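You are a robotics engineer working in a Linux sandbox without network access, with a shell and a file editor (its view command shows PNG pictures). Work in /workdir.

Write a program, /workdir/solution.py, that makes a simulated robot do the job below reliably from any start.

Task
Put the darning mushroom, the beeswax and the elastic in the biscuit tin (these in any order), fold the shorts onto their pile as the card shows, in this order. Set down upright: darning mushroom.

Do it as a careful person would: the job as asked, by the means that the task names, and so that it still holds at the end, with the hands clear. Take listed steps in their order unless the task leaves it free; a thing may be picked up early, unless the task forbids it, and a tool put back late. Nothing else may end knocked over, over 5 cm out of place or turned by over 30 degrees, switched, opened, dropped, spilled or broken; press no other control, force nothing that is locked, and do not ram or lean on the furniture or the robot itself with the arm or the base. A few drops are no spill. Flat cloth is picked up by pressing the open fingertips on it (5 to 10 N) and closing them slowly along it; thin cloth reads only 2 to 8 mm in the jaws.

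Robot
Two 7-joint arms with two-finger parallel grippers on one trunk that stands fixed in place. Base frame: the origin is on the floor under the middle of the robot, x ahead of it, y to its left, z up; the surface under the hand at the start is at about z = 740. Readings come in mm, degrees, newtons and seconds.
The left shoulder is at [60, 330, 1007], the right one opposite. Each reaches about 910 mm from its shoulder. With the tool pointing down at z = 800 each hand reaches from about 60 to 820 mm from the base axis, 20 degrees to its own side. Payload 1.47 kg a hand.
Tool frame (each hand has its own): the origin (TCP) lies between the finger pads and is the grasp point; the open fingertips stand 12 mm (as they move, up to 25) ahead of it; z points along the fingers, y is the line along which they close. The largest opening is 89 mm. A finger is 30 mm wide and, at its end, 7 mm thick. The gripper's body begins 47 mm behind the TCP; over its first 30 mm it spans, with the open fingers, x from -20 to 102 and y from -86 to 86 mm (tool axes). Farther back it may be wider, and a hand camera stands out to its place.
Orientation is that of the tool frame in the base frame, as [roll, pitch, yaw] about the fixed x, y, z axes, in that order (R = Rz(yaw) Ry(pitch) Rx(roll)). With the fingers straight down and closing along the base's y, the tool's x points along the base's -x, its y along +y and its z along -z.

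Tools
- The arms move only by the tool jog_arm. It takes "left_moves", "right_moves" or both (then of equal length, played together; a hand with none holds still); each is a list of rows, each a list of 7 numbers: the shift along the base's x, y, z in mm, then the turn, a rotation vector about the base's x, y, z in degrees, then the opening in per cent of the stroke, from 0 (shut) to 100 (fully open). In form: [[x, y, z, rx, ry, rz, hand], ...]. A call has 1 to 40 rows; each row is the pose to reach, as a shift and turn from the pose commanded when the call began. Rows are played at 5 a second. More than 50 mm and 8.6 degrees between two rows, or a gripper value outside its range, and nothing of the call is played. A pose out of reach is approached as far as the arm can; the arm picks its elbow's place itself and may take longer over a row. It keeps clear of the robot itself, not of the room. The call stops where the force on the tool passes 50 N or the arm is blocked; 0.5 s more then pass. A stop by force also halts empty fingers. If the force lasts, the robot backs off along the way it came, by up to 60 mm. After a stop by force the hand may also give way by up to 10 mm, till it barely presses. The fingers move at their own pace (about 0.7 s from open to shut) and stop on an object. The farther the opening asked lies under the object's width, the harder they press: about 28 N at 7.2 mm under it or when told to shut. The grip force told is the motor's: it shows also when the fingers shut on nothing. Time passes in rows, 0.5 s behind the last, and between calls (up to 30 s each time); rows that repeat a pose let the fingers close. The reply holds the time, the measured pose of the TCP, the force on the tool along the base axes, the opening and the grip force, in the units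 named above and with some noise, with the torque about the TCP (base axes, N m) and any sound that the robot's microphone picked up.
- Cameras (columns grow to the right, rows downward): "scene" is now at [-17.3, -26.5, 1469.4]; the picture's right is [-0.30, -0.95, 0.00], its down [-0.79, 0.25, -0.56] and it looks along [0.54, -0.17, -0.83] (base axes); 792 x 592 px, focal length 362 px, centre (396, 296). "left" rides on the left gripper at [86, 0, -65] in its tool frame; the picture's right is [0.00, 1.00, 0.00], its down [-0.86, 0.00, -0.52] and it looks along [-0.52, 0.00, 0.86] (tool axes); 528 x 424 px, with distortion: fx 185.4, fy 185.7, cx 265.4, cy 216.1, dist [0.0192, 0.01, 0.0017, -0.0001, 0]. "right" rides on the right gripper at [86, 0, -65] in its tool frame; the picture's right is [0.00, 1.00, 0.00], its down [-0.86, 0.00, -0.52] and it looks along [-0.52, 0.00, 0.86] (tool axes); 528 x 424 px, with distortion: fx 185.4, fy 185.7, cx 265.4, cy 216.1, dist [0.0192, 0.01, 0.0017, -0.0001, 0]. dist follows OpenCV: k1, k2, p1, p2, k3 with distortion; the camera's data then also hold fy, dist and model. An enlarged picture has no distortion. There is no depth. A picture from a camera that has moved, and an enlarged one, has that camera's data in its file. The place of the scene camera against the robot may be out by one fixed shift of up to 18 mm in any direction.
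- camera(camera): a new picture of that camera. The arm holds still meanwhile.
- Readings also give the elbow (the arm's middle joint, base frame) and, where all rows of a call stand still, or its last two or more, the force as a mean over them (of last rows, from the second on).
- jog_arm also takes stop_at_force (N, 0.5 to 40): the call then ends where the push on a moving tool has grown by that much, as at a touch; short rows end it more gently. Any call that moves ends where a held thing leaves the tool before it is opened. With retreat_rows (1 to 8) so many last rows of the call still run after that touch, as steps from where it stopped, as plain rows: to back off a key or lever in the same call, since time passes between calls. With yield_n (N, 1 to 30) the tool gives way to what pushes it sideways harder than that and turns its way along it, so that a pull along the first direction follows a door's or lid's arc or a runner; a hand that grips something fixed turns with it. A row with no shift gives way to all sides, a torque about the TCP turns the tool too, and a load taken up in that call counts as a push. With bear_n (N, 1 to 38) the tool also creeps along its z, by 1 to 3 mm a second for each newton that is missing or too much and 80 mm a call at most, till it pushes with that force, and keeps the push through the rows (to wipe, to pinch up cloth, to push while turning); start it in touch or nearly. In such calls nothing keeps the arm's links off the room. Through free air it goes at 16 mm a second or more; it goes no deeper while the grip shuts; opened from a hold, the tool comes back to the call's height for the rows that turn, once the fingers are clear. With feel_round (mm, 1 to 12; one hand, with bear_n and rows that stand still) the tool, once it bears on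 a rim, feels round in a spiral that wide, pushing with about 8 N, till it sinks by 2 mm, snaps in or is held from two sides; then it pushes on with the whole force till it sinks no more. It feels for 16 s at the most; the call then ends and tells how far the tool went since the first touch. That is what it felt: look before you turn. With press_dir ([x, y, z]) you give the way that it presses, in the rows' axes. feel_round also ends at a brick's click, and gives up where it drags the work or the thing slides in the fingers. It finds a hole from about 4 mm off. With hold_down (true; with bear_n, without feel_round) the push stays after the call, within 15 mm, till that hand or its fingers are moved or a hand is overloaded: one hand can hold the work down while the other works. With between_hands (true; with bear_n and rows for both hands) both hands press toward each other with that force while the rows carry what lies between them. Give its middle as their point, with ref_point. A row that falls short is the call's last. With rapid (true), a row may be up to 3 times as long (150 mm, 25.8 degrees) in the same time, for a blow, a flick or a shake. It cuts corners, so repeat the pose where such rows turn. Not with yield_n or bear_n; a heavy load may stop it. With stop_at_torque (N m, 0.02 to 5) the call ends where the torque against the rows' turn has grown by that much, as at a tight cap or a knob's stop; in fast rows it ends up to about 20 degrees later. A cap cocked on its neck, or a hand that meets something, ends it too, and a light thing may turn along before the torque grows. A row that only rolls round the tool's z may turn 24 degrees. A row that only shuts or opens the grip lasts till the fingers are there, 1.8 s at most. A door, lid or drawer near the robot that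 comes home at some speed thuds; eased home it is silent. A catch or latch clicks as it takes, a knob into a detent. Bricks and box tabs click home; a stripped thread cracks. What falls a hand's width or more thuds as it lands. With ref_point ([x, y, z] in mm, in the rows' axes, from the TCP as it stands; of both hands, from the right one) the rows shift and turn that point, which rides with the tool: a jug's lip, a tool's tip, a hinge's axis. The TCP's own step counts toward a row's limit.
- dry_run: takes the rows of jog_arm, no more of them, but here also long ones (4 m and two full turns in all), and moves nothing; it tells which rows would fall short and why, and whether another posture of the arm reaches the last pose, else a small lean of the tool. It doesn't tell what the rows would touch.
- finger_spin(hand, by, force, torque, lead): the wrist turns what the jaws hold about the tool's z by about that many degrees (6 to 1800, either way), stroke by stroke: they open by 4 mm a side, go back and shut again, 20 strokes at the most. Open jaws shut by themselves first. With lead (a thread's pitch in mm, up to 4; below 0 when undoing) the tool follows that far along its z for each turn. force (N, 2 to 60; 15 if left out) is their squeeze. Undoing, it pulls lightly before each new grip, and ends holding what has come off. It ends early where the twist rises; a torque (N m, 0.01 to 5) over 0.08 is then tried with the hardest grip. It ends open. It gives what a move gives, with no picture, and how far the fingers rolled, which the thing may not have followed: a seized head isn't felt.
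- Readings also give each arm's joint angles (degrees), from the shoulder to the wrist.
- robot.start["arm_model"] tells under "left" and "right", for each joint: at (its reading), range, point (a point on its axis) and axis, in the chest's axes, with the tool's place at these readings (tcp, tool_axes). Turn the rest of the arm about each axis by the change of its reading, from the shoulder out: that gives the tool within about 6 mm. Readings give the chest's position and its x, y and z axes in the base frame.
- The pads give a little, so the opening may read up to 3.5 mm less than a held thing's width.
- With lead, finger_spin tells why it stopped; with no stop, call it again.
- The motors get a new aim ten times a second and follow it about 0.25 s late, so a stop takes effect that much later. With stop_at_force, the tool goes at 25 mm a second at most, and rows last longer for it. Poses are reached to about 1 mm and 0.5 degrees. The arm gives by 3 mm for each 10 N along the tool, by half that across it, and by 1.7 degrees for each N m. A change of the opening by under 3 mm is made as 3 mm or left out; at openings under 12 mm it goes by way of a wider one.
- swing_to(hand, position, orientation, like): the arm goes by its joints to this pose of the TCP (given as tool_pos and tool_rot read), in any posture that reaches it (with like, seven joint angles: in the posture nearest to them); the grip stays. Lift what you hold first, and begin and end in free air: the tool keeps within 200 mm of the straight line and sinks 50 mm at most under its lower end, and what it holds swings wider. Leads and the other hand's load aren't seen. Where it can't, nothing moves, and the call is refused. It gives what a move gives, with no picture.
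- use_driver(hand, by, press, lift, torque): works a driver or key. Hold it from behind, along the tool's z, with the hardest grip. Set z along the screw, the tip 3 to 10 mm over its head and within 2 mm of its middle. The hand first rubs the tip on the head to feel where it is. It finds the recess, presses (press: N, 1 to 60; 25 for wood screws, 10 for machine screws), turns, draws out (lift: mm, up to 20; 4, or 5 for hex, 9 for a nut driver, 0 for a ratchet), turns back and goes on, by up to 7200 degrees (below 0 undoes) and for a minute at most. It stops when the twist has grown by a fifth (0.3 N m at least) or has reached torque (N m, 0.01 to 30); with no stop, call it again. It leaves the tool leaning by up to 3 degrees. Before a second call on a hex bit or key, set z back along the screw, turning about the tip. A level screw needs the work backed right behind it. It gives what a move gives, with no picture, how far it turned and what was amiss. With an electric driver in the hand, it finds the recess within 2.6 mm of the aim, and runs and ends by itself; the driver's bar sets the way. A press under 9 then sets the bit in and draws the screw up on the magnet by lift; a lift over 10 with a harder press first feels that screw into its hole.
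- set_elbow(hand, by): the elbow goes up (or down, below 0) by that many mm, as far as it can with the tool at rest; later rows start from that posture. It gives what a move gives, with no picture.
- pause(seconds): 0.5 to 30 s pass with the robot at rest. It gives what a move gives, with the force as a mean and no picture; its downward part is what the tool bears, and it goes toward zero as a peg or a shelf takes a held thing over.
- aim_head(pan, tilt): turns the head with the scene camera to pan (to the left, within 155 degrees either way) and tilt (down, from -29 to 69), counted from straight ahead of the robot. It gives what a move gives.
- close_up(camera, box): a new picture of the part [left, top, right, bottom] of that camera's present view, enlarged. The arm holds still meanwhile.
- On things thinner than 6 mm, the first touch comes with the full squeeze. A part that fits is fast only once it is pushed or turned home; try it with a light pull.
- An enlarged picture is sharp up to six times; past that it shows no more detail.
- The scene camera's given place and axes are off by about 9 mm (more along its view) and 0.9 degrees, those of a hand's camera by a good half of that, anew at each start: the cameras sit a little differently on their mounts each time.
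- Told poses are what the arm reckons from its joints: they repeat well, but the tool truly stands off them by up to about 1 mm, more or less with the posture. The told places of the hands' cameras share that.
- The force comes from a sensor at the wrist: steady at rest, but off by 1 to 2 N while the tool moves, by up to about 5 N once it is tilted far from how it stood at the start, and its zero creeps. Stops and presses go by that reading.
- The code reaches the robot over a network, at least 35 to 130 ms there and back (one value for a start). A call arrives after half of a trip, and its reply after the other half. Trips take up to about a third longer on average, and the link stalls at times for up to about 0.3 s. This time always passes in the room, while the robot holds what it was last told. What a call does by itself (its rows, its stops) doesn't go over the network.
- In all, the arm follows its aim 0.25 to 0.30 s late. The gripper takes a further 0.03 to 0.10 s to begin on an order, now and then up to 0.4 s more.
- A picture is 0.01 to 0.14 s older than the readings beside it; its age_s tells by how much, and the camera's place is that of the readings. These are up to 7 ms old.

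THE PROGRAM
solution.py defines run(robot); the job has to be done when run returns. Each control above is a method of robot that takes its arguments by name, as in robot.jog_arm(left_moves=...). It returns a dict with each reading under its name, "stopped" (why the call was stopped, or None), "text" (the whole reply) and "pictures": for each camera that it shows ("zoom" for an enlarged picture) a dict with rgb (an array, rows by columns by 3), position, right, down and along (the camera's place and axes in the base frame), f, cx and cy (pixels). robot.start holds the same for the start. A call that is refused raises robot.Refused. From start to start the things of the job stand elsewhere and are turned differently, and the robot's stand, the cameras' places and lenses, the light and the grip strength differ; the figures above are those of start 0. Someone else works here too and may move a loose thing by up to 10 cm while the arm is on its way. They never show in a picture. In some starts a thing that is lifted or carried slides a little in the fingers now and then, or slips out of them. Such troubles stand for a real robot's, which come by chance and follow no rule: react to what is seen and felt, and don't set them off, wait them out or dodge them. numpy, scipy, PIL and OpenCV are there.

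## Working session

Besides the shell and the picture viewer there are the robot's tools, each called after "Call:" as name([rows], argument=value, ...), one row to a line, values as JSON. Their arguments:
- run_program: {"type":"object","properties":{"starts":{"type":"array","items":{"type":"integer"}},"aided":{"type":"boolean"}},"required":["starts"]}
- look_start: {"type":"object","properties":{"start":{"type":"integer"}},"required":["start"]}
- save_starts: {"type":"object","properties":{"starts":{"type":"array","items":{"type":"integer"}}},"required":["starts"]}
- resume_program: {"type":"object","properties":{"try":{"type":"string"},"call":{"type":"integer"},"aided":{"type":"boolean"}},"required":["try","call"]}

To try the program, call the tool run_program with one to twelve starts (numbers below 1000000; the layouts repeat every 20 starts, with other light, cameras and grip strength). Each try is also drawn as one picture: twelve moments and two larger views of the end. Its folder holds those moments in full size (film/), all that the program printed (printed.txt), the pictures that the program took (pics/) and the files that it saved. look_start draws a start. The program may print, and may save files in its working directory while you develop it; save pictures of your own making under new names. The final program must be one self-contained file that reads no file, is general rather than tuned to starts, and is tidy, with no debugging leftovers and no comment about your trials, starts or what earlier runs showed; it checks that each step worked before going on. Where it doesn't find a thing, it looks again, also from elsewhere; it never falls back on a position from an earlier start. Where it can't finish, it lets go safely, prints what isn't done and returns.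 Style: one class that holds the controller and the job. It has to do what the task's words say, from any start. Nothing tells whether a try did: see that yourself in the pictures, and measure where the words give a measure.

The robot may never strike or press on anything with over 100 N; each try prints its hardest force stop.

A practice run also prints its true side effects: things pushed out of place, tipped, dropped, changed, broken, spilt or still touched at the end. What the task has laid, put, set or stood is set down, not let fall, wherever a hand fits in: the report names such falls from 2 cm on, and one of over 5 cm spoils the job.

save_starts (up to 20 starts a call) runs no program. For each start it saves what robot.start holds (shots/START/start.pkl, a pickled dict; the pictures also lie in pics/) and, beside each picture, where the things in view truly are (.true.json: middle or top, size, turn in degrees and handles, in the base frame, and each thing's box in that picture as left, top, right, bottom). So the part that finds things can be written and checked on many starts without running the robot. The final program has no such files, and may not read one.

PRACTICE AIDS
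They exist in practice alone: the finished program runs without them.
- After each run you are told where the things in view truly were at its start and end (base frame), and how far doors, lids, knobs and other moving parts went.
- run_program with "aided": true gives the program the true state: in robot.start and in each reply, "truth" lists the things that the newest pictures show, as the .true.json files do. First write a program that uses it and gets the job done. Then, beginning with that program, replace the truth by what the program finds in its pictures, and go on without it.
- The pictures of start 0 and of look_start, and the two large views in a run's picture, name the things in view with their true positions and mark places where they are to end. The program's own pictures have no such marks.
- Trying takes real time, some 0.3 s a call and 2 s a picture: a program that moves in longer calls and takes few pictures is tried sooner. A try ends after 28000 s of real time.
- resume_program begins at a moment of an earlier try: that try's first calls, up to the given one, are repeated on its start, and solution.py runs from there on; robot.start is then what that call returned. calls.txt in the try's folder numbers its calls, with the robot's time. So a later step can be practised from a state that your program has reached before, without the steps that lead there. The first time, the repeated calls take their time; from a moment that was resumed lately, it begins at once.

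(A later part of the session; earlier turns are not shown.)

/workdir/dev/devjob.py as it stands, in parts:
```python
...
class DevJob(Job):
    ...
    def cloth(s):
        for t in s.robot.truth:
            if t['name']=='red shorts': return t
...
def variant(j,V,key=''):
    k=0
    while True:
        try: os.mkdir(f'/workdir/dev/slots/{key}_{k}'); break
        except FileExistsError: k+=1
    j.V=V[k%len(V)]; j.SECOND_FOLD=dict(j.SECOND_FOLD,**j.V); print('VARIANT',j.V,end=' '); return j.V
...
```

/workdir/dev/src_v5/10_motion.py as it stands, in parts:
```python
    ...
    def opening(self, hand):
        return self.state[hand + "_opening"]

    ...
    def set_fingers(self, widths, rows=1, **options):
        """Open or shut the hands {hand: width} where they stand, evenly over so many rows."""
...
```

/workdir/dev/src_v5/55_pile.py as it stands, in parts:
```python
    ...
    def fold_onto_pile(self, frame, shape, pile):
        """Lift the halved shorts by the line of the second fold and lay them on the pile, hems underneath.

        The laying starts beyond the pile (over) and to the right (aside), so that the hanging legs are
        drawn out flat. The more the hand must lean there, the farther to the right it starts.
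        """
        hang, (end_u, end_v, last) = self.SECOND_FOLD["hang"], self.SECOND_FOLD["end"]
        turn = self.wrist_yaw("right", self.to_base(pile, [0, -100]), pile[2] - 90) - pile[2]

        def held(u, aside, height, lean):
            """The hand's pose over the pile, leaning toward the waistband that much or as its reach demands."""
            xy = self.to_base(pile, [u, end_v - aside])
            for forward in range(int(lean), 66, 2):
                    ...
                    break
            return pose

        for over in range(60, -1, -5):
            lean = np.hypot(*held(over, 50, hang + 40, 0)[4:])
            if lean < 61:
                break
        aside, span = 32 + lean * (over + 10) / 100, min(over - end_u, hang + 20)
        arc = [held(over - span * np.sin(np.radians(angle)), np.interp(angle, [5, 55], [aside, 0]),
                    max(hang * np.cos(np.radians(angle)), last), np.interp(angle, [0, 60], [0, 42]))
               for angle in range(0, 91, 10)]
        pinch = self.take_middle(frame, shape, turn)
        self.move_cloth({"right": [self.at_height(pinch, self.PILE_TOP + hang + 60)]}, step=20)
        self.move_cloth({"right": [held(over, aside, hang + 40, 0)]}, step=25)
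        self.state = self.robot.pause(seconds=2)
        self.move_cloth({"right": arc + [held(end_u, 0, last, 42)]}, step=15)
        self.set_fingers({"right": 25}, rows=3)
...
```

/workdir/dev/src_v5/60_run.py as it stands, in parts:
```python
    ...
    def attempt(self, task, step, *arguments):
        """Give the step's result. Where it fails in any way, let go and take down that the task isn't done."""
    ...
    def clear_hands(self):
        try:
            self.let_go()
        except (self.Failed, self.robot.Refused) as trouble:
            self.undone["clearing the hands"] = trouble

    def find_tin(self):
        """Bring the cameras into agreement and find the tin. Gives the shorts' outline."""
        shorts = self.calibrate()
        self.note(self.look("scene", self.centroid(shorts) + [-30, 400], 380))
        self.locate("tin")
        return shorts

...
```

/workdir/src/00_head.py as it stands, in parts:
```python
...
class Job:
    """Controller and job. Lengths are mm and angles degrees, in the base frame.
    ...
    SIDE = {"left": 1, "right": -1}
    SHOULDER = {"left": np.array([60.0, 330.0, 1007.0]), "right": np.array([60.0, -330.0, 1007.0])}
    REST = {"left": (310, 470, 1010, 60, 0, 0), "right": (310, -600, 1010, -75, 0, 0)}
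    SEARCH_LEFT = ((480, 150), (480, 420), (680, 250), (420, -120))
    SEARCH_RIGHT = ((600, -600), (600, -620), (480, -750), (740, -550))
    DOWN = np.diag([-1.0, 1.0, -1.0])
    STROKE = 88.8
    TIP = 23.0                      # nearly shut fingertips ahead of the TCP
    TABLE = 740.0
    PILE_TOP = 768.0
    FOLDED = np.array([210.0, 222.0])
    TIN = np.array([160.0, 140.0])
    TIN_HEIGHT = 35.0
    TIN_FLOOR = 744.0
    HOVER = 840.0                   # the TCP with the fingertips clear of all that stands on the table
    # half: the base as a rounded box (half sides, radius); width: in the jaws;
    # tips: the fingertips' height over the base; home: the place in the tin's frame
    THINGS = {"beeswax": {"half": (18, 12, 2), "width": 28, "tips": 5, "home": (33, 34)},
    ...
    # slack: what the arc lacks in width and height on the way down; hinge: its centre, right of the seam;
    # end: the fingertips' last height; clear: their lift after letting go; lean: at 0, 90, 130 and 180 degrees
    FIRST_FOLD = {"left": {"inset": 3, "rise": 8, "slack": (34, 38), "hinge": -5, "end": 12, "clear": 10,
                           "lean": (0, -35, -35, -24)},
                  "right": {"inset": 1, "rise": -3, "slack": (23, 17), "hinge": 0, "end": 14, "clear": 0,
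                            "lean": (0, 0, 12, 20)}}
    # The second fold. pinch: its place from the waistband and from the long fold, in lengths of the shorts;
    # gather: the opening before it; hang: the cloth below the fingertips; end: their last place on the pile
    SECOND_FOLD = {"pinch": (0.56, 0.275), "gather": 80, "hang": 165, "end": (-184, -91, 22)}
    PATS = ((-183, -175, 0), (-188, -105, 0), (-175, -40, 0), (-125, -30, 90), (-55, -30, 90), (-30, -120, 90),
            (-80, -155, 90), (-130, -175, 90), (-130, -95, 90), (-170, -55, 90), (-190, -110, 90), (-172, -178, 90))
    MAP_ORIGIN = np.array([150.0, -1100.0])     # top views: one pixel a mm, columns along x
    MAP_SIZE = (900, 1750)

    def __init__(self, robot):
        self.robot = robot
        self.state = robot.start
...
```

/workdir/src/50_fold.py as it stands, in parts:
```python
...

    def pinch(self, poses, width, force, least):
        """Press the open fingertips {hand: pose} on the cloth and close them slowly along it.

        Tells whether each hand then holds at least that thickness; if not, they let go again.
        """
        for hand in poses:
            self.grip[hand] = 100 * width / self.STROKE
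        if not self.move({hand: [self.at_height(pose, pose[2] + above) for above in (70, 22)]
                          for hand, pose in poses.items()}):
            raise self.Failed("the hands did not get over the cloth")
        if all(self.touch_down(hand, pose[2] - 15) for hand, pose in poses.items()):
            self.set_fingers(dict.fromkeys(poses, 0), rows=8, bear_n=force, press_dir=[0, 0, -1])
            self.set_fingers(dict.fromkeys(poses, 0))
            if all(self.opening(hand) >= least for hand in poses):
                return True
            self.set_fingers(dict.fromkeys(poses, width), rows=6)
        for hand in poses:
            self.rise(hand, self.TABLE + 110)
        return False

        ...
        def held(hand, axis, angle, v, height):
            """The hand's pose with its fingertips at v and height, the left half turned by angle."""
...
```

View /workdir/view/o.png

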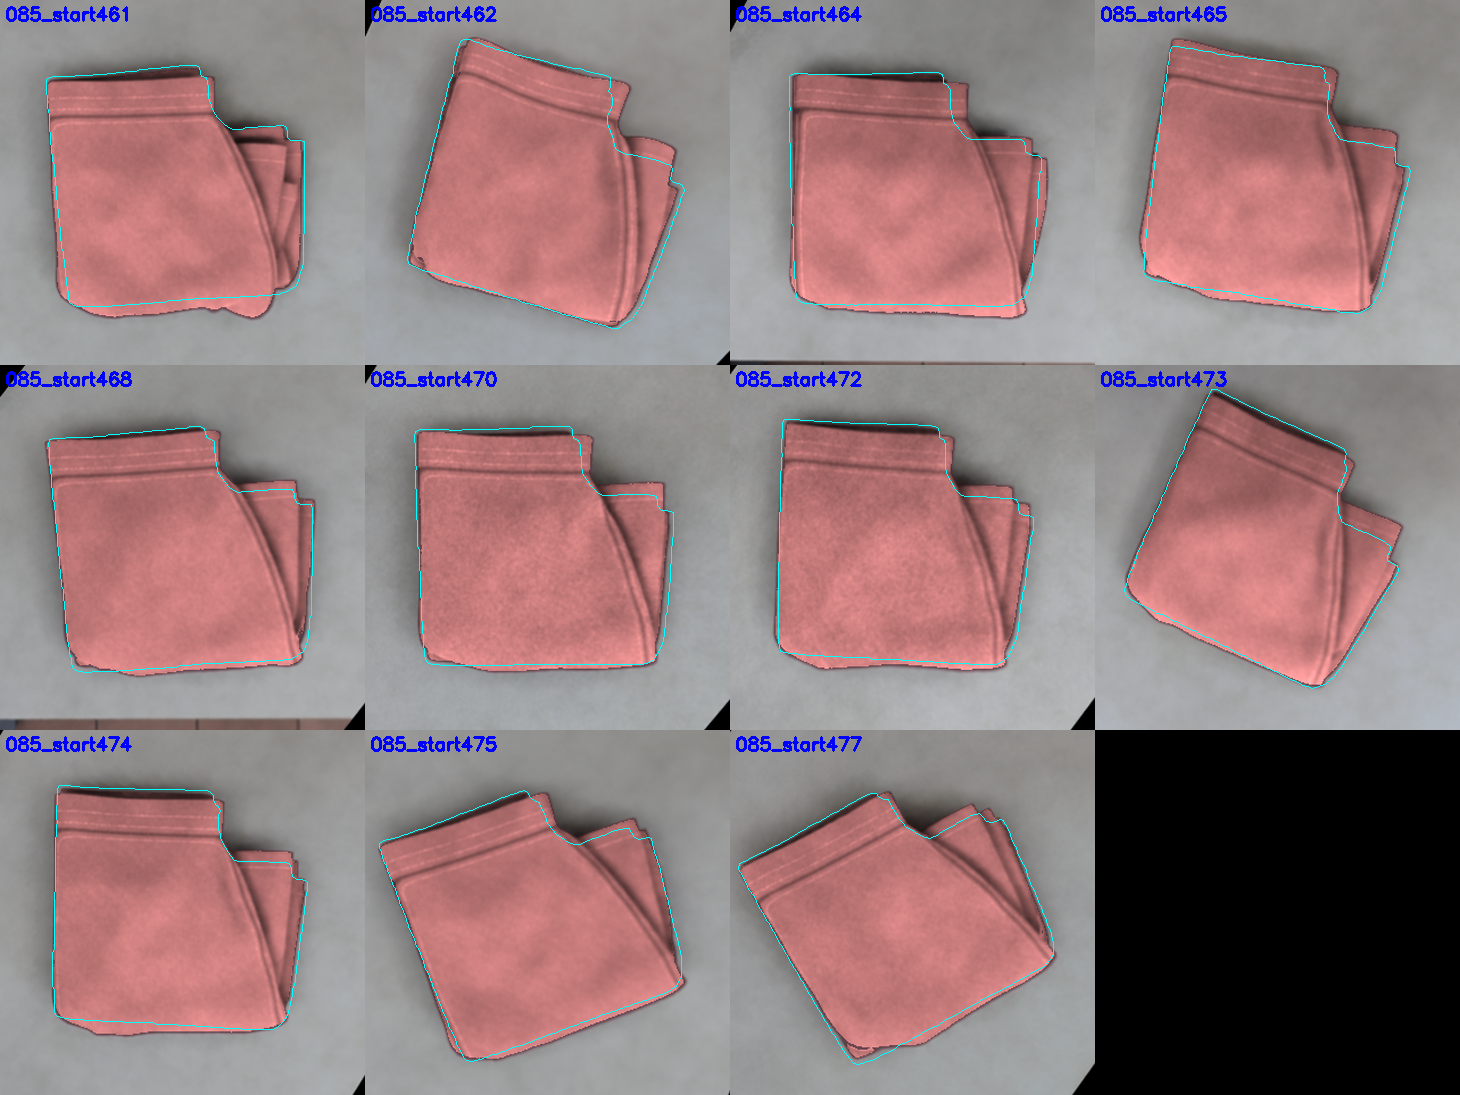

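```bash
cd /workdir && cat dev/off.py | sed -n 5,40p; ls runs/085_start461/pics/*zoom.png | tail -6; python3 - <<'EOF'
import cv2,glob,numpy as np
ims=[]
for n in (461,464,474):
    fs=sorted(glob.glob(f'/workdir/runs/085_start{n}/pics/*zoom.png'))
    for f in fs[-3:-1]:
        im=cv2.imread(f); im=cv2.resize(im,(500,int(500*im.shape[0]/im.shape[1]))); im=cv2.copyMakeBorder(im,0,500-im.shape[0] if im.shape[0]<500 else 0,0,0,0)[:420]; cv2.putText(im,f'{n} {f[-12:]}',(5,20),0,.6,(255,0,0),2); ims.append(im)
cv2.imwrite('/workdir/view/a.png',np.vstack([np.hstack(ims[0::2]),np.hstack(ims[1::2])]))
EOF
```

```text
    r=types.SimpleNamespace(start=pickle.load(open(f'/workdir/shots/{n%20}/start.pkl','rb')),Refused=Exception)
    return Job(r)
def show(j,top,c,half=(200,200),s=1.5,pts=(),lines=()):
    x0,y0=(np.array(c)-half-j.MAP_ORIGIN).astype(int)
    im=cv2.getRectSubPix(top.astype('f4'),(2*half[0]+1,2*half[1]+1),tuple(float(v) for v in np.round(np.array(c)-j.MAP_ORIGIN)))
    im=np.clip(im*200,0,255).astype('u1')
    if im.ndim==2: im=cv2.cvtColor(im,cv2.COLOR_GRAY2RGB)
    im=cv2.resize(im.transpose(1,0,2)[::-1,::-1,::-1].copy(),None,fx=s,fy=s,interpolation=cv2.INTER_CUBIC)
    def px(p): p=np.array(p,float); return (int((np.round(c[1])+half[1]-p[1]+.5)*s),int((np.round(c[0])+half[0]-p[0]+.5)*s))
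    for p in pts: cv2.drawMarker(im,px(p),(0,255,0),cv2.MARKER_CROSS,9,1)
    for l in lines: cv2.polylines(im,[np.array([px(p) for p in l])],True,(255,255,0),1)
    return im
def grid(ims,n,f='/workdir/view/o.png'):
    ims=list(ims)
    while len(ims)%n: ims.append(ims[0]*0)
    cv2.imwrite(f,np.vstack([np.hstack(ims[i:i+n]) for i in range(0,len(ims),n)]))
np.set_printoptions(precision=1,suppress=True,linewidth=150)
def surveys(pat='017'):
    for f in sorted(glob.glob(f'/workdir/runs/{pat}_*/sv.pkl')):
        n=int(f.split('start')[1].split('/')[0]); j=job(n); V,T,err,m,T0=pickle.load(open(f,'rb')); j.camera_error=err
        yield n,j,V,T,m,T0
import json
def pic(run,i):
    run=sorted(glob.glob(f'/workdir/runs/*{run}'))[-1]
    f=[f for f in sorted(glob.glob(run+'/pics/*.png')) if not f.split('/')[-1].startswith('000')][i]
    d=json.load(open(f[:-4]+'.json')); d={k:(np.array(v,float) if isinstance(v,list) else v) for k,v in d.items()}
    d['rgb']=cv2.imread(f)[...,::-1].copy(); return d
runs/085_start461/pics/101_zoom.png
runs/085_start461/pics/114_zoom.png
runs/085_start461/pics/117_zoom.png
runs/085_start461/pics/120_zoom.png
runs/085_start461/pics/122_zoom.png
runs/085_start461/pics/181_zoom.png
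```

View /workdir/view/a.png

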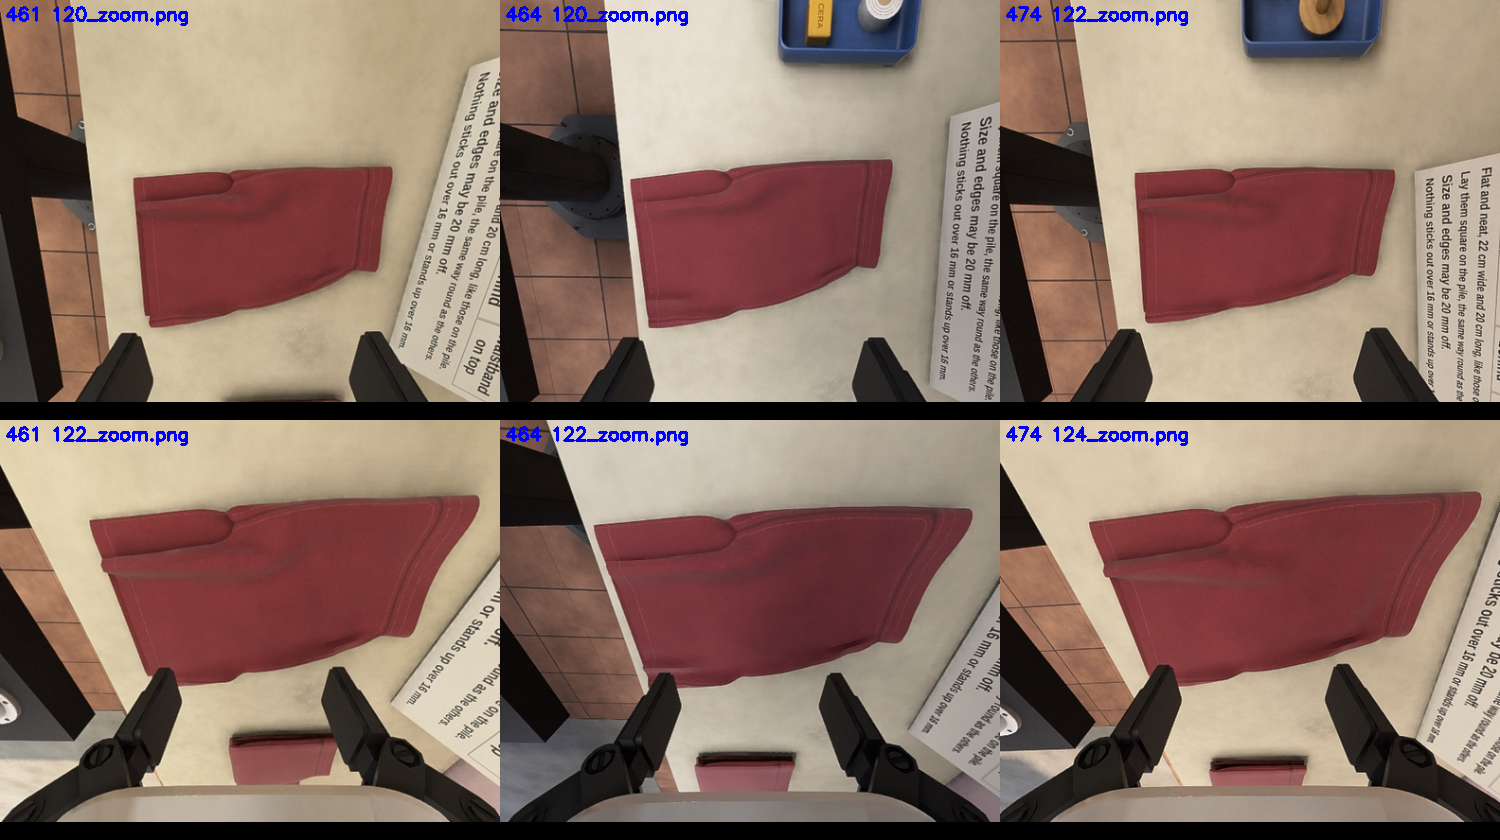

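```bash
cd /workdir && python3 - <<'EOF'
p='src/50_fold.py'; s=open(p).read()
s=s.replace('''            self.set_fingers(dict.fromkeys(poses, 0))
            if all(self.opening(hand) >= least for hand in poses):
                return True
''','''            self.set_fingers(dict.fromkeys(poses, 0))
            for _ in range(3):
                self.squeeze_anew([hand for hand in poses if self.state[hand + "_gripper_force"] < self.FIRM])
            if all(self.opening(hand) >= least for hand in poses):
                return True
''')
s=s.replace('''    def pinch(self, poses, width, force, least):''','''    def squeeze_anew(self, hands):
        """Jaws that were slowed by the gathering cloth grip weakly: ease them off a little and shut them again."""
        if hands:
            self.set_fingers({hand: self.opening(hand) + 1 for hand in hands})
            self.set_fingers(dict.fromkeys(hands, 0))

    def pinch(self, poses, width, force, least):''')
open(p,'w').write(s)
p='src/00_head.py'; s=open(p).read()
s=s.replace('''    TABLE = 740.0
''','''    FIRM = 11.0                     # the least grip force on cloth, in N
    TABLE = 740.0
''').replace('(-184, -91, 22)','(-181, -91, 22)')
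open(p,'w').write(s)
p='src/55_pile.py'; s=open(p).read()
s=s.replace('''        arc = [held(over - span * np.sin(np.radians(angle)), np.interp(angle, [5, 55], [aside, 0]),''','''        inward = (5, max(55, 90 - lean))
        arc = [held(over - span * np.sin(np.radians(angle)), np.interp(angle, inward, [aside, 0]),''')
s=s.replace("The more the hand must lean there, the farther to the right it starts.","The more the hand must lean there, the farther right it starts and the sooner it comes in.")
open(p,'w').write(s)
EOF
awk 'length>120' src/*.py
cat > dev/r_b.py <<'EOF'
def main(j):
    j.find_tin()
    c=j.cloth()['centre']; V=variant(j,VARIANTS,f"{round(c[0]/50)}_{round(c[1]/50)}")
    j.attempt('fold',j.fold_shorts); j.ops=[]; print(j.undone); j.clear_hands()
def squeeze_anew(j,hands):
    g=lambda:' '.join(f"{h[0]}{j.opening(h)}@{j.state[h+'_gripper_force']:.0f}" for h in hands)
    if hands: a=g(); Job.squeeze_anew(j,hands); print('[',a,'>',g(),']',end=' ')
DevJob.squeeze_anew=squeeze_anew
EOF
(cat dev/r_pat.py dev/piles.py; echo "VARIANTS=[{}]"; cat dev/r_b.py) | dev/mk2.sh
```

```text
(no output)
```

Call:
run_program(starts=[479,461,1,21,19,39,13,33,4,24,14,18], aided=true)

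```text
start 479: the program ran to its end; ended at 196 s after 100 calls; force stops 0; side effects: none; picture: runs/090_start479/film.png
truly, at the start (base frame, mm): darning mushroom middle [497.0, 266.0, 768.0], turned -176.0 degrees; biscuit tin top [645.0, 255.0, 744.0], turned -90.0 degrees; beeswax middle [542.0, 137.0, 750.0], turned -46.0 degrees; elastic middle [414.0, 146.0, 753.0], turned 134.0 degrees; red shorts middle [609.0, -130.0, 743.0], its own corners (two of the hem, then the upper outer ends) [[428.0, 110.0, 748.0], [428.0, -370.0, 748.0], [792.0, -278.0, 748.0], [791.0, 14.0, 752.0]], the middle of its top edge [792.0, -130.0, 742.0], 100% lying open; biscuit tin middle [645.0, 255.0, 757.0], turned -90.0 degrees
truly, at the end (base frame, mm): darning mushroom middle [497.0, 266.0, 768.0], turned -176.0 degrees; biscuit tin top [645.0, 255.0, 744.0], turned -90.0 degrees; beeswax middle [542.0, 137.0, 750.0], turned -46.0 degrees; elastic middle [414.0, 146.0, 753.0], turned 134.0 degrees; red shorts middle [597.0, -525.0, 780.0], its own corners (two of the hem, then the upper outer ends) [[689.0, -609.0, 772.0], [703.0, -603.0, 776.0], [713.0, -513.0, 773.0], [718.0, -528.0, 782.0]], the middle of its top edge [662.0, -392.0, 786.0], 32% lying open; folded red shorts middle [614.0, -535.0, 763.0], turned -65.0 degrees; folded red shorts middle [596.0, -538.0, 747.0], turned -68.0 degrees
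VARIANT {} P2.4/2.8 2.4/2.8 2.4/2.8 P8.0 8.0 8.0 8.0 ext [-215. -222.] [-1.  2.] top 793.0 [[-68,-213,772],[-53,-214,776],[-6,-137,773],[-7,-153,782],[0,-6,786]]
{}

start 461: the program ran to its end; ended at 201 s after 102 calls; force stops 0; side effects: none; picture: runs/090_start461/film.png
truly, at the start (base frame, mm): darning mushroom middle [408.0, 166.0, 768.0], turned 1.0 degrees; biscuit tin top [529.0, 319.0, 744.0], turned 142.0 degrees; beeswax middle [580.0, 140.0, 750.0], turned 11.0 degrees; elastic middle [369.0, 298.0, 753.0], turned -14.0 degrees; red shorts middle [559.0, -130.0, 743.0], its own corners (two of the hem, then the upper outer ends) [[378.0, 110.0, 748.0], [378.0, -370.0, 748.0], [742.0, -278.0, 748.0], [741.0, 15.0, 752.0]], the middle of its top edge [742.0, -130.0, 742.0], 100% lying open; biscuit tin middle [529.0, 319.0, 757.0], turned 142.0 degrees
truly, at the end (base frame, mm): darning mushroom middle [405.0, 238.0, 768.0], turned 5.0 degrees; biscuit tin top [529.0, 319.0, 744.0], turned 142.0 degrees; beeswax middle [580.0, 140.0, 750.0], turned 11.0 degrees; elastic middle [369.0, 298.0, 753.0], turned -14.0 degrees; red shorts middle [588.0, -519.0, 781.0], its own corners (two of the hem, then the upper outer ends) [[641.0, -633.0, 772.0], [661.0, -629.0, 776.0], [702.0, -556.0, 774.0], [704.0, -558.0, 789.0]], the middle of its top edge [698.0, -412.0, 782.0], 32% lying open; biscuit tin middle [529.0, 319.0, 757.0], turned 142.0 degrees; folded red shorts middle [602.0, -535.0, 763.0], turned -85.0 degrees; folded red shorts middle [589.0, -548.0, 747.0], turned -88.0 degrees
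VARIANT {} [ l7.2@5 r6.5@3 > l2.4@28 r2.9@25 ] P2.4/2.9 2.4/2.9 2.4/2.9 P9.6 9.1 9.1 9.1 ext [-215. -223.] [-1.  4.] top 798.0 [[-76,-215,772],[-56,-213,776],[-8,-145,774],[-6,-147,789],[2,-1,782]]
{}

start 1: the program ran to its end; ended at 185 s after 100 calls; force stops 0; side effects: none; picture: runs/090_start1/film.png
truly, at the start (base frame, mm): darning mushroom middle [408.0, 166.0, 768.0], turned 1.0 degrees; biscuit tin top [529.0, 319.0, 744.0], turned 142.0 degrees; beeswax middle [580.0, 140.0, 750.0], turned 11.0 degrees; elastic middle [369.0, 298.0, 753.0], turned -14.0 degrees; red shorts middle [559.0, -130.0, 743.0], its own corners (two of the hem, then the upper outer ends) [[378.0, 110.0, 748.0], [378.0, -370.0, 748.0], [742.0, -278.0, 748.0], [741.0, 14.0, 752.0]], the middle of its top edge [742.0, -130.0, 742.0], 100% lying open; biscuit tin middle [529.0, 319.0, 757.0], turned 142.0 degrees; card middle [888.0, -126.0, 873.0], turned -95.0 degrees
truly, at the end (base frame, mm): darning mushroom middle [408.0, 168.0, 768.0], turned 2.0 degrees; biscuit tin top [529.0, 319.0, 744.0], turned 142.0 degrees; beeswax middle [580.0, 140.0, 750.0], turned 11.0 degrees; elastic middle [369.0, 298.0, 753.0], turned -14.0 degrees; red shorts middle [595.0, -518.0, 781.0], its own corners (two of the hem, then the upper outer ends) [[634.0, -612.0, 772.0], [666.0, -632.0, 775.0], [714.0, -548.0, 773.0], [706.0, -552.0, 790.0]], the middle of its top edge [697.0, -406.0, 783.0], 30% lying open; biscuit tin middle [529.0, 319.0, 757.0], turned 142.0 degrees; folded red shorts middle [602.0, -535.0, 763.0], turned -85.0 degrees; folded red shorts middle [589.0, -548.0, 747.0], turned -88.0 degrees
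VARIANT {} P2.4/2.4 2.4/2.4 2.4/2.4 P8.0 8.0 8.0 8.0 ext [-210. -219.] [2. 4.] top 802.0 [[-81,-195,772],[-51,-218,775],[4,-139,773],[-4,-142,790],[1,3,783]]
{}

start 21: the program ran to its end; ended at 193 s after 102 calls; force stops 0; side effects: none; picture: runs/090_start21/film.png
truly, at the start (base frame, mm): darning mushroom middle [408.0, 166.0, 768.0], turned 1.0 degrees; biscuit tin top [529.0, 319.0, 744.0], turned 142.0 degrees; beeswax middle [580.0, 140.0, 750.0], turned 11.0 degrees; elastic middle [369.0, 298.0, 753.0], turned -14.0 degrees; red shorts middle [559.0, -130.0, 743.0], its own corners (two of the hem, then the upper outer ends) [[378.0, 110.0, 748.0], [378.0, -370.0, 748.0], [742.0, -278.0, 748.0], [741.0, 15.0, 752.0]], the middle of its top edge [742.0, -130.0, 742.0], 100% lying open; biscuit tin middle [529.0, 319.0, 757.0], turned 142.0 degrees
truly, at the end (base frame, mm): darning mushroom middle [409.0, 168.0, 768.0], turned 2.0 degrees; biscuit tin top [529.0, 319.0, 744.0], turned 142.0 degrees; beeswax middle [580.0, 140.0, 750.0], turned 11.0 degrees; elastic middle [369.0, 298.0, 753.0], turned -14.0 degrees; red shorts middle [586.0, -518.0, 780.0], its own corners (two of the hem, then the upper outer ends) [[646.0, -635.0, 772.0], [660.0, -629.0, 776.0], [700.0, -549.0, 773.0], [703.0, -551.0, 787.0]], the middle of its top edge [691.0, -406.0, 781.0], 32% lying open; biscuit tin middle [529.0, 319.0, 757.0], turned 142.0 degrees; folded red shorts middle [602.0, -535.0, 763.0], turned -85.0 degrees; folded red shorts middle [589.0, -548.0, 747.0], turned -88.0 degrees
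VARIANT {} [ l6.6@7 r5.6@5 > l2.8@26 r3.1@28 ] P2.8/3.1 2.4/2.8 2.4/2.8 P8.0 8.0 8.0 8.0 ext [-214. -226.] [-1.  4.] top 798.0 [[-70,-219,772],[-56,-214,776],[-8,-139,773],[-6,-141,787],[-4,4,781]]
{}

start 19: the program ran to its end; ended at 181 s after 100 calls; force stops 0; side effects: none; picture: runs/090_start19/film.png
truly, at the start (base frame, mm): darning mushroom middle [497.0, 266.0, 768.0], turned -176.0 degrees; biscuit tin top [645.0, 255.0, 744.0], turned -90.0 degrees; beeswax middle [542.0, 137.0, 750.0], turned -46.0 degrees; elastic middle [414.0, 146.0, 753.0], turned 134.0 degrees; red shorts middle [609.0, -130.0, 743.0], its own corners (two of the hem, then the upper outer ends) [[428.0, 110.0, 748.0], [428.0, -370.0, 748.0], [792.0, -278.0, 748.0], [791.0, 14.0, 752.0]], the middle of its top edge [792.0, -130.0, 742.0], 100% lying open; biscuit tin middle [645.0, 255.0, 757.0], turned -90.0 degrees
truly, at the end (base frame, mm): darning mushroom middle [497.0, 266.0, 768.0], turned -176.0 degrees; biscuit tin top [645.0, 255.0, 744.0], turned -90.0 degrees; beeswax middle [542.0, 137.0, 750.0], turned -46.0 degrees; elastic middle [414.0, 146.0, 753.0], turned 134.0 degrees; red shorts middle [602.0, -526.0, 780.0], its own corners (two of the hem, then the upper outer ends) [[688.0, -621.0, 772.0], [706.0, -617.0, 776.0], [725.0, -521.0, 774.0], [717.0, -523.0, 795.0]], the middle of its top edge [669.0, -387.0, 779.0], 32% lying open; folded red shorts middle [614.0, -535.0, 763.0], turned -65.0 degrees; folded red shorts middle [596.0, -538.0, 747.0], turned -68.0 degrees
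VARIANT {} P3.1/2.1 2.4/2.1 2.4/2.1 P8.0 8.0 8.0 7.7 ext [-216. -232.] [5. 1.] top 795.0 [[-77,-223,772],[-59,-228,776],[-1,-149,774],[-9,-148,795],[6,-4,779]]
{}

start 39: the program ran to its end; ended at 198 s after 102 calls; force stops 0; side effects: none; picture: runs/090_start39/film.png
truly, at the start (base frame, mm): darning mushroom middle [497.0, 267.0, 768.0], turned -176.0 degrees; biscuit tin top [645.0, 255.0, 744.0], turned -90.0 degrees; beeswax middle [542.0, 137.0, 750.0], turned -46.0 degrees; elastic middle [414.0, 147.0, 753.0], turned 134.0 degrees; red shorts middle [609.0, -130.0, 743.0], its own corners (two of the hem, then the upper outer ends) [[428.0, 110.0, 748.0], [428.0, -370.0, 748.0], [792.0, -278.0, 748.0], [791.0, 15.0, 752.0]], the middle of its top edge [792.0, -130.0, 742.0], 100% lying open; biscuit tin middle [645.0, 255.0, 757.0], turned -90.0 degrees
truly, at the end (base frame, mm): darning mushroom middle [497.0, 267.0, 768.0], turned -176.0 degrees; biscuit tin top [645.0, 255.0, 744.0], turned -90.0 degrees; beeswax middle [542.0, 137.0, 750.0], turned -46.0 degrees; elastic middle [414.0, 147.0, 753.0], turned 134.0 degrees; red shorts middle [604.0, -522.0, 780.0], its own corners (two of the hem, then the upper outer ends) [[677.0, -609.0, 772.0], [708.0, -601.0, 775.0], [730.0, -512.0, 774.0], [724.0, -531.0, 782.0]], the middle of its top edge [679.0, -391.0, 788.0], 32% lying open; folded red shorts middle [614.0, -535.0, 763.0], turned -65.0 degrees; folded red shorts middle [596.0, -538.0, 747.0], turned -68.0 degrees
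VARIANT {} [ l6.3@5 > l2.4@22 ] P2.4/2.7 2.4/2.7 2.4/2.7 P9.9 8.7 8.7 9.3 ext [-215. -220.] [12. -2.] top 797.0 [[-81,-209,772],[-50,-215,775],[7,-144,774],[-6,-158,782],[12,-12,788]]
{}

start 13: the program ran to its end; ended at 200 s after 102 calls; force stops 0; side effects: none; picture: runs/090_start13/film.png
truly, at the start (base frame, mm): darning mushroom middle [368.0, 395.0, 768.0], turned 82.0 degrees; biscuit tin top [595.0, 255.0, 744.0], turned -90.0 degrees; beeswax middle [451.0, 305.0, 750.0], turned 122.0 degrees; elastic middle [339.0, 233.0, 753.0], turned 135.0 degrees; red shorts middle [559.0, -130.0, 743.0], its own corners (two of the hem, then the upper outer ends) [[378.0, 110.0, 748.0], [378.0, -370.0, 748.0], [742.0, -278.0, 748.0], [741.0, 15.0, 752.0]], the middle of its top edge [742.0, -130.0, 742.0], 100% lying open; biscuit tin middle [595.0, 255.0, 757.0], turned -90.0 degrees
truly, at the end (base frame, mm): darning mushroom middle [368.0, 395.0, 768.0], turned 82.0 degrees; biscuit tin top [595.0, 255.0, 744.0], turned -90.0 degrees; beeswax middle [451.0, 305.0, 750.0], turned 122.0 degrees; elastic middle [339.0, 233.0, 753.0], turned 135.0 degrees; red shorts middle [602.0, -509.0, 781.0], its own corners (two of the hem, then the upper outer ends) [[600.0, -632.0, 772.0], [617.0, -638.0, 776.0], [684.0, -595.0, 773.0], [684.0, -600.0, 786.0]], the middle of its top edge [749.0, -467.0, 782.0], 31% lying open; folded red shorts middle [606.0, -533.0, 763.0], turned -114.0 degrees; folded red shorts middle [599.0, -519.0, 747.0], turned -117.0 degrees; biscuit tin middle [595.0, 255.0, 757.0], turned -90.0 degrees
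VARIANT {} [ l8.0@6 r6.1@3 > l2.3@28 r2.7@26 ] P2.3/2.7 2.3/2.7 2.3/2.7 P8.8 8.4 8.4 8.0 ext [-212. -216.] [-1.  6.] top 796.0 [[-71,-208,772],[-53,-207,776],[-9,-141,773],[-7,-145,786],[0,1,782]]
{}

start 33: the program ran to its end; ended at 191 s after 102 calls; force stops 0; side effects: none; picture: runs/090_start33/film.png
truly, at the start (base frame, mm): darning mushroom middle [368.0, 395.0, 768.0], turned 82.0 degrees; biscuit tin top [595.0, 255.0, 744.0], turned -90.0 degrees; beeswax middle [451.0, 305.0, 750.0], turned 122.0 degrees; elastic middle [339.0, 233.0, 753.0], turned 135.0 degrees; red shorts middle [559.0, -130.0, 743.0], its own corners (two of the hem, then the upper outer ends) [[378.0, 110.0, 748.0], [378.0, -370.0, 748.0], [742.0, -278.0, 748.0], [741.0, 14.0, 752.0]], the middle of its top edge [742.0, -130.0, 742.0], 100% lying open; biscuit tin middle [595.0, 255.0, 757.0], turned -90.0 degrees
truly, at the end (base frame, mm): darning mushroom middle [368.0, 395.0, 768.0], turned 82.0 degrees; biscuit tin top [595.0, 255.0, 744.0], turned -90.0 degrees; beeswax middle [451.0, 305.0, 750.0], turned 122.0 degrees; elastic middle [339.0, 233.0, 753.0], turned 135.0 degrees; red shorts middle [606.0, -517.0, 781.0], its own corners (two of the hem, then the upper outer ends) [[597.0, -639.0, 772.0], [612.0, -649.0, 777.0], [693.0, -604.0, 774.0], [690.0, -603.0, 790.0]], the middle of its top edge [756.0, -474.0, 779.0], 33% lying open; folded red shorts middle [606.0, -533.0, 763.0], turned -114.0 degrees; folded red shorts middle [599.0, -520.0, 747.0], turned -117.0 degrees; biscuit tin middle [595.0, 255.0, 757.0], turned -90.0 degrees
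VARIANT {} [ l6.5@7 r6.8@7 > l2.3@28 r2.3@21 ] P2.3/2.3 2.3/2.3 2.3/2.3 P8.8 7.3 7.3 7.3 ext [-213. -225.] [8. 1.] top 798.0 [[-72,-217,772],[-54,-220,777],[1,-147,774],[-1,-147,790],[7,-2,779]]
{}

start 4: the program ran to its end; ended at 193 s after 101 calls; force stops 0; side effects: none; picture: runs/090_start4/film.png
truly, at the start (base frame, mm): darning mushroom middle [608.0, 285.0, 768.0], turned 149.0 degrees; biscuit tin top [695.0, 155.0, 744.0], turned -90.0 degrees; beeswax middle [559.0, 102.0, 750.0], turned -147.0 degrees; elastic middle [446.0, 79.0, 753.0], turned -108.0 degrees; red shorts middle [659.0, -230.0, 743.0], its own corners (two of the hem, then the upper outer ends) [[478.0, 10.0, 748.0], [478.0, -470.0, 748.0], [842.0, -378.0, 748.0], [841.0, -86.0, 752.0]], the middle of its top edge [842.0, -230.0, 742.0], 100% lying open; biscuit tin middle [695.0, 155.0, 757.0], turned -90.0 degrees
truly, at the end (base frame, mm): darning mushroom middle [608.0, 285.0, 768.0], turned 149.0 degrees; biscuit tin top [695.0, 155.0, 744.0], turned -90.0 degrees; beeswax middle [559.0, 102.0, 750.0], turned -147.0 degrees; elastic middle [446.0, 79.0, 753.0], turned -108.0 degrees; red shorts middle [566.0, -589.0, 780.0], its own corners (two of the hem, then the upper outer ends) [[612.0, -694.0, 772.0], [628.0, -706.0, 772.0], [677.0, -628.0, 772.0], [677.0, -638.0, 786.0]], the middle of its top edge [680.0, -491.0, 784.0], 30% lying open; folded red shorts middle [577.0, -605.0, 763.0], turned -89.0 degrees; folded red shorts middle [563.0, -618.0, 747.0], turned -91.0 degrees
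VARIANT {} [ l4.1@3 > l2.2@28 ] P2.2/3.0 2.2/3.0 2.2/3.0 P10.0 7.8 7.8 7.8 ext [-215. -218.] [1. 4.] top 798.0 [[-74,-204,772],[-59,-216,772],[-7,-140,772],[-7,-150,786],[0,-3,784]]
{}

start 24: the program ran to its end; ended at 188 s after 102 calls; force stops 0; side effects: none; picture: runs/090_start24/film.png
truly, at the start (base frame, mm): darning mushroom middle [608.0, 285.0, 768.0], turned 149.0 degrees; biscuit tin top [695.0, 155.0, 744.0], turned -90.0 degrees; beeswax middle [559.0, 102.0, 750.0], turned -147.0 degrees; elastic middle [446.0, 79.0, 753.0], turned -108.0 degrees; red shorts middle [659.0, -230.0, 743.0], its own corners (two of the hem, then the upper outer ends) [[478.0, 10.0, 748.0], [478.0, -470.0, 748.0], [842.0, -378.0, 748.0], [841.0, -86.0, 752.0]], the middle of its top edge [842.0, -230.0, 742.0], 100% lying open; biscuit tin middle [695.0, 155.0, 757.0], turned -90.0 degrees
truly, at the end (base frame, mm): darning mushroom middle [608.0, 285.0, 768.0], turned 149.0 degrees; biscuit tin top [695.0, 155.0, 744.0], turned -90.0 degrees; beeswax middle [559.0, 102.0, 750.0], turned -147.0 degrees; elastic middle [446.0, 79.0, 753.0], turned -108.0 degrees; red shorts middle [566.0, -593.0, 782.0], its own corners (two of the hem, then the upper outer ends) [[605.0, -662.0, 772.0], [638.0, -705.0, 771.0], [675.0, -630.0, 774.0], [677.0, -632.0, 789.0]], the middle of its top edge [674.0, -486.0, 781.0], 30% lying open; folded red shorts middle [577.0, -605.0, 763.0], turned -89.0 degrees; folded red shorts middle [563.0, -618.0, 747.0], turned -91.0 degrees
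VARIANT {} [ r5.1@4 > r2.9@28 ] P2.4/2.9 2.4/2.9 2.4/2.9 P7.7 7.7 7.7 7.7 ext [-214. -218.] [-2. -1.] top 803.0 [[-81,-172,772],[-50,-216,771],[-10,-143,774],[-8,-145,789],[-6,0,781]]
{}

start 14: the program ran to its end; ended at 202 s after 102 calls; force stops 0; side effects: none; picture: runs/090_start14/film.png
truly, at the start (base frame, mm): darning mushroom middle [576.0, 313.0, 768.0], turned -131.0 degrees; biscuit tin top [645.0, 155.0, 744.0], turned -90.0 degrees; beeswax middle [502.0, 152.0, 750.0], turned -29.0 degrees; elastic middle [437.0, 67.0, 753.0], turned 105.0 degrees; red shorts middle [609.0, -230.0, 743.0], its own corners (two of the hem, then the upper outer ends) [[428.0, 10.0, 748.0], [428.0, -470.0, 748.0], [792.0, -378.0, 748.0], [791.0, -85.0, 752.0]], the middle of its top edge [792.0, -230.0, 742.0], 100% lying open; biscuit tin middle [645.0, 155.0, 757.0], turned -90.0 degrees
truly, at the end (base frame, mm): darning mushroom middle [576.0, 313.0, 768.0], turned -131.0 degrees; biscuit tin top [645.0, 155.0, 744.0], turned -90.0 degrees; beeswax middle [502.0, 152.0, 750.0], turned -29.0 degrees; elastic middle [437.0, 67.0, 753.0], turned 105.0 degrees; red shorts middle [543.0, -622.0, 781.0], its own corners (two of the hem, then the upper outer ends) [[586.0, -737.0, 772.0], [601.0, -739.0, 780.0], [658.0, -669.0, 773.0], [649.0, -670.0, 793.0]], the middle of its top edge [660.0, -525.0, 782.0], 31% lying open; folded red shorts middle [548.0, -638.0, 763.0], turned -92.0 degrees; folded red shorts middle [532.0, -646.0, 747.0], turned -95.0 degrees
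VARIANT {} [ l7.9@6 > l2.4@15 ] P2.4/2.4 2.4/2.0 2.4/2.0 P7.7 7.7 7.7 7.7 ext [-210. -221.] [2. 1.] top 800.0 [[-66,-213,772],[-51,-214,780],[4,-143,773],[-4,-144,793],[2,0,782]]
{}

start 18: the program ran to its end; ended at 201 s after 101 calls; force stops 0; side effects: none; picture: runs/090_start18/film.png
truly, at the start (base frame, mm): darning mushroom middle [530.0, 160.0, 768.0], turned 20.0 degrees; biscuit tin top [695.0, 105.0, 744.0], turned -90.0 degrees; beeswax middle [531.0, 12.0, 750.0], turned 127.0 degrees; elastic middle [450.0, 3.0, 753.0], turned -93.0 degrees; red shorts middle [659.0, -280.0, 743.0], its own corners (two of the hem, then the upper outer ends) [[478.0, -40.0, 748.0], [478.0, -520.0, 748.0], [842.0, -428.0, 748.0], [841.0, -136.0, 752.0]], the middle of its top edge [842.0, -280.0, 742.0], 100% lying open; biscuit tin middle [695.0, 105.0, 757.0], turned -90.0 degrees
truly, at the end (base frame, mm): darning mushroom middle [530.0, 160.0, 768.0], turned 20.0 degrees; biscuit tin top [695.0, 105.0, 744.0], turned -90.0 degrees; beeswax middle [531.0, 12.0, 750.0], turned 127.0 degrees; elastic middle [426.0, 49.0, 753.0], turned -80.0 degrees; red shorts middle [562.0, -658.0, 781.0], its own corners (two of the hem, then the upper outer ends) [[608.0, -758.0, 772.0], [630.0, -766.0, 777.0], [680.0, -683.0, 774.0], [683.0, -685.0, 786.0]], the middle of its top edge [662.0, -541.0, 779.0], 30% lying open; folded red shorts middle [581.0, -676.0, 763.0], turned -80.0 degrees; folded red shorts middle [570.0, -686.0, 747.0], turned -82.0 degrees
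VARIANT {} [ l6.5@7 r4.8@4 > l2.7@27 r2.7@28 ] P2.7/2.7 2.4/2.7 2.4/2.7 P8.5 8.5 8.2 8.2 ext [-221. -220.] [-2.  7.] top 800.0 [[-94,-200,772],[-74,-212,777],[-9,-139,774],[-7,-142,786],[-1,2,779]]
{}
```

```bash
cd /workdir && cat src/[0-9]*.py > solution.py && python3 -m py_compile solution.py && cp solution.py dev/final_091.py && cp -r src dev/src_v6 && awk 'length>120' solution.py; md5sum solution.py
```

```text
7aac189b5dfea27f8b063917b9546092  solution.py
```

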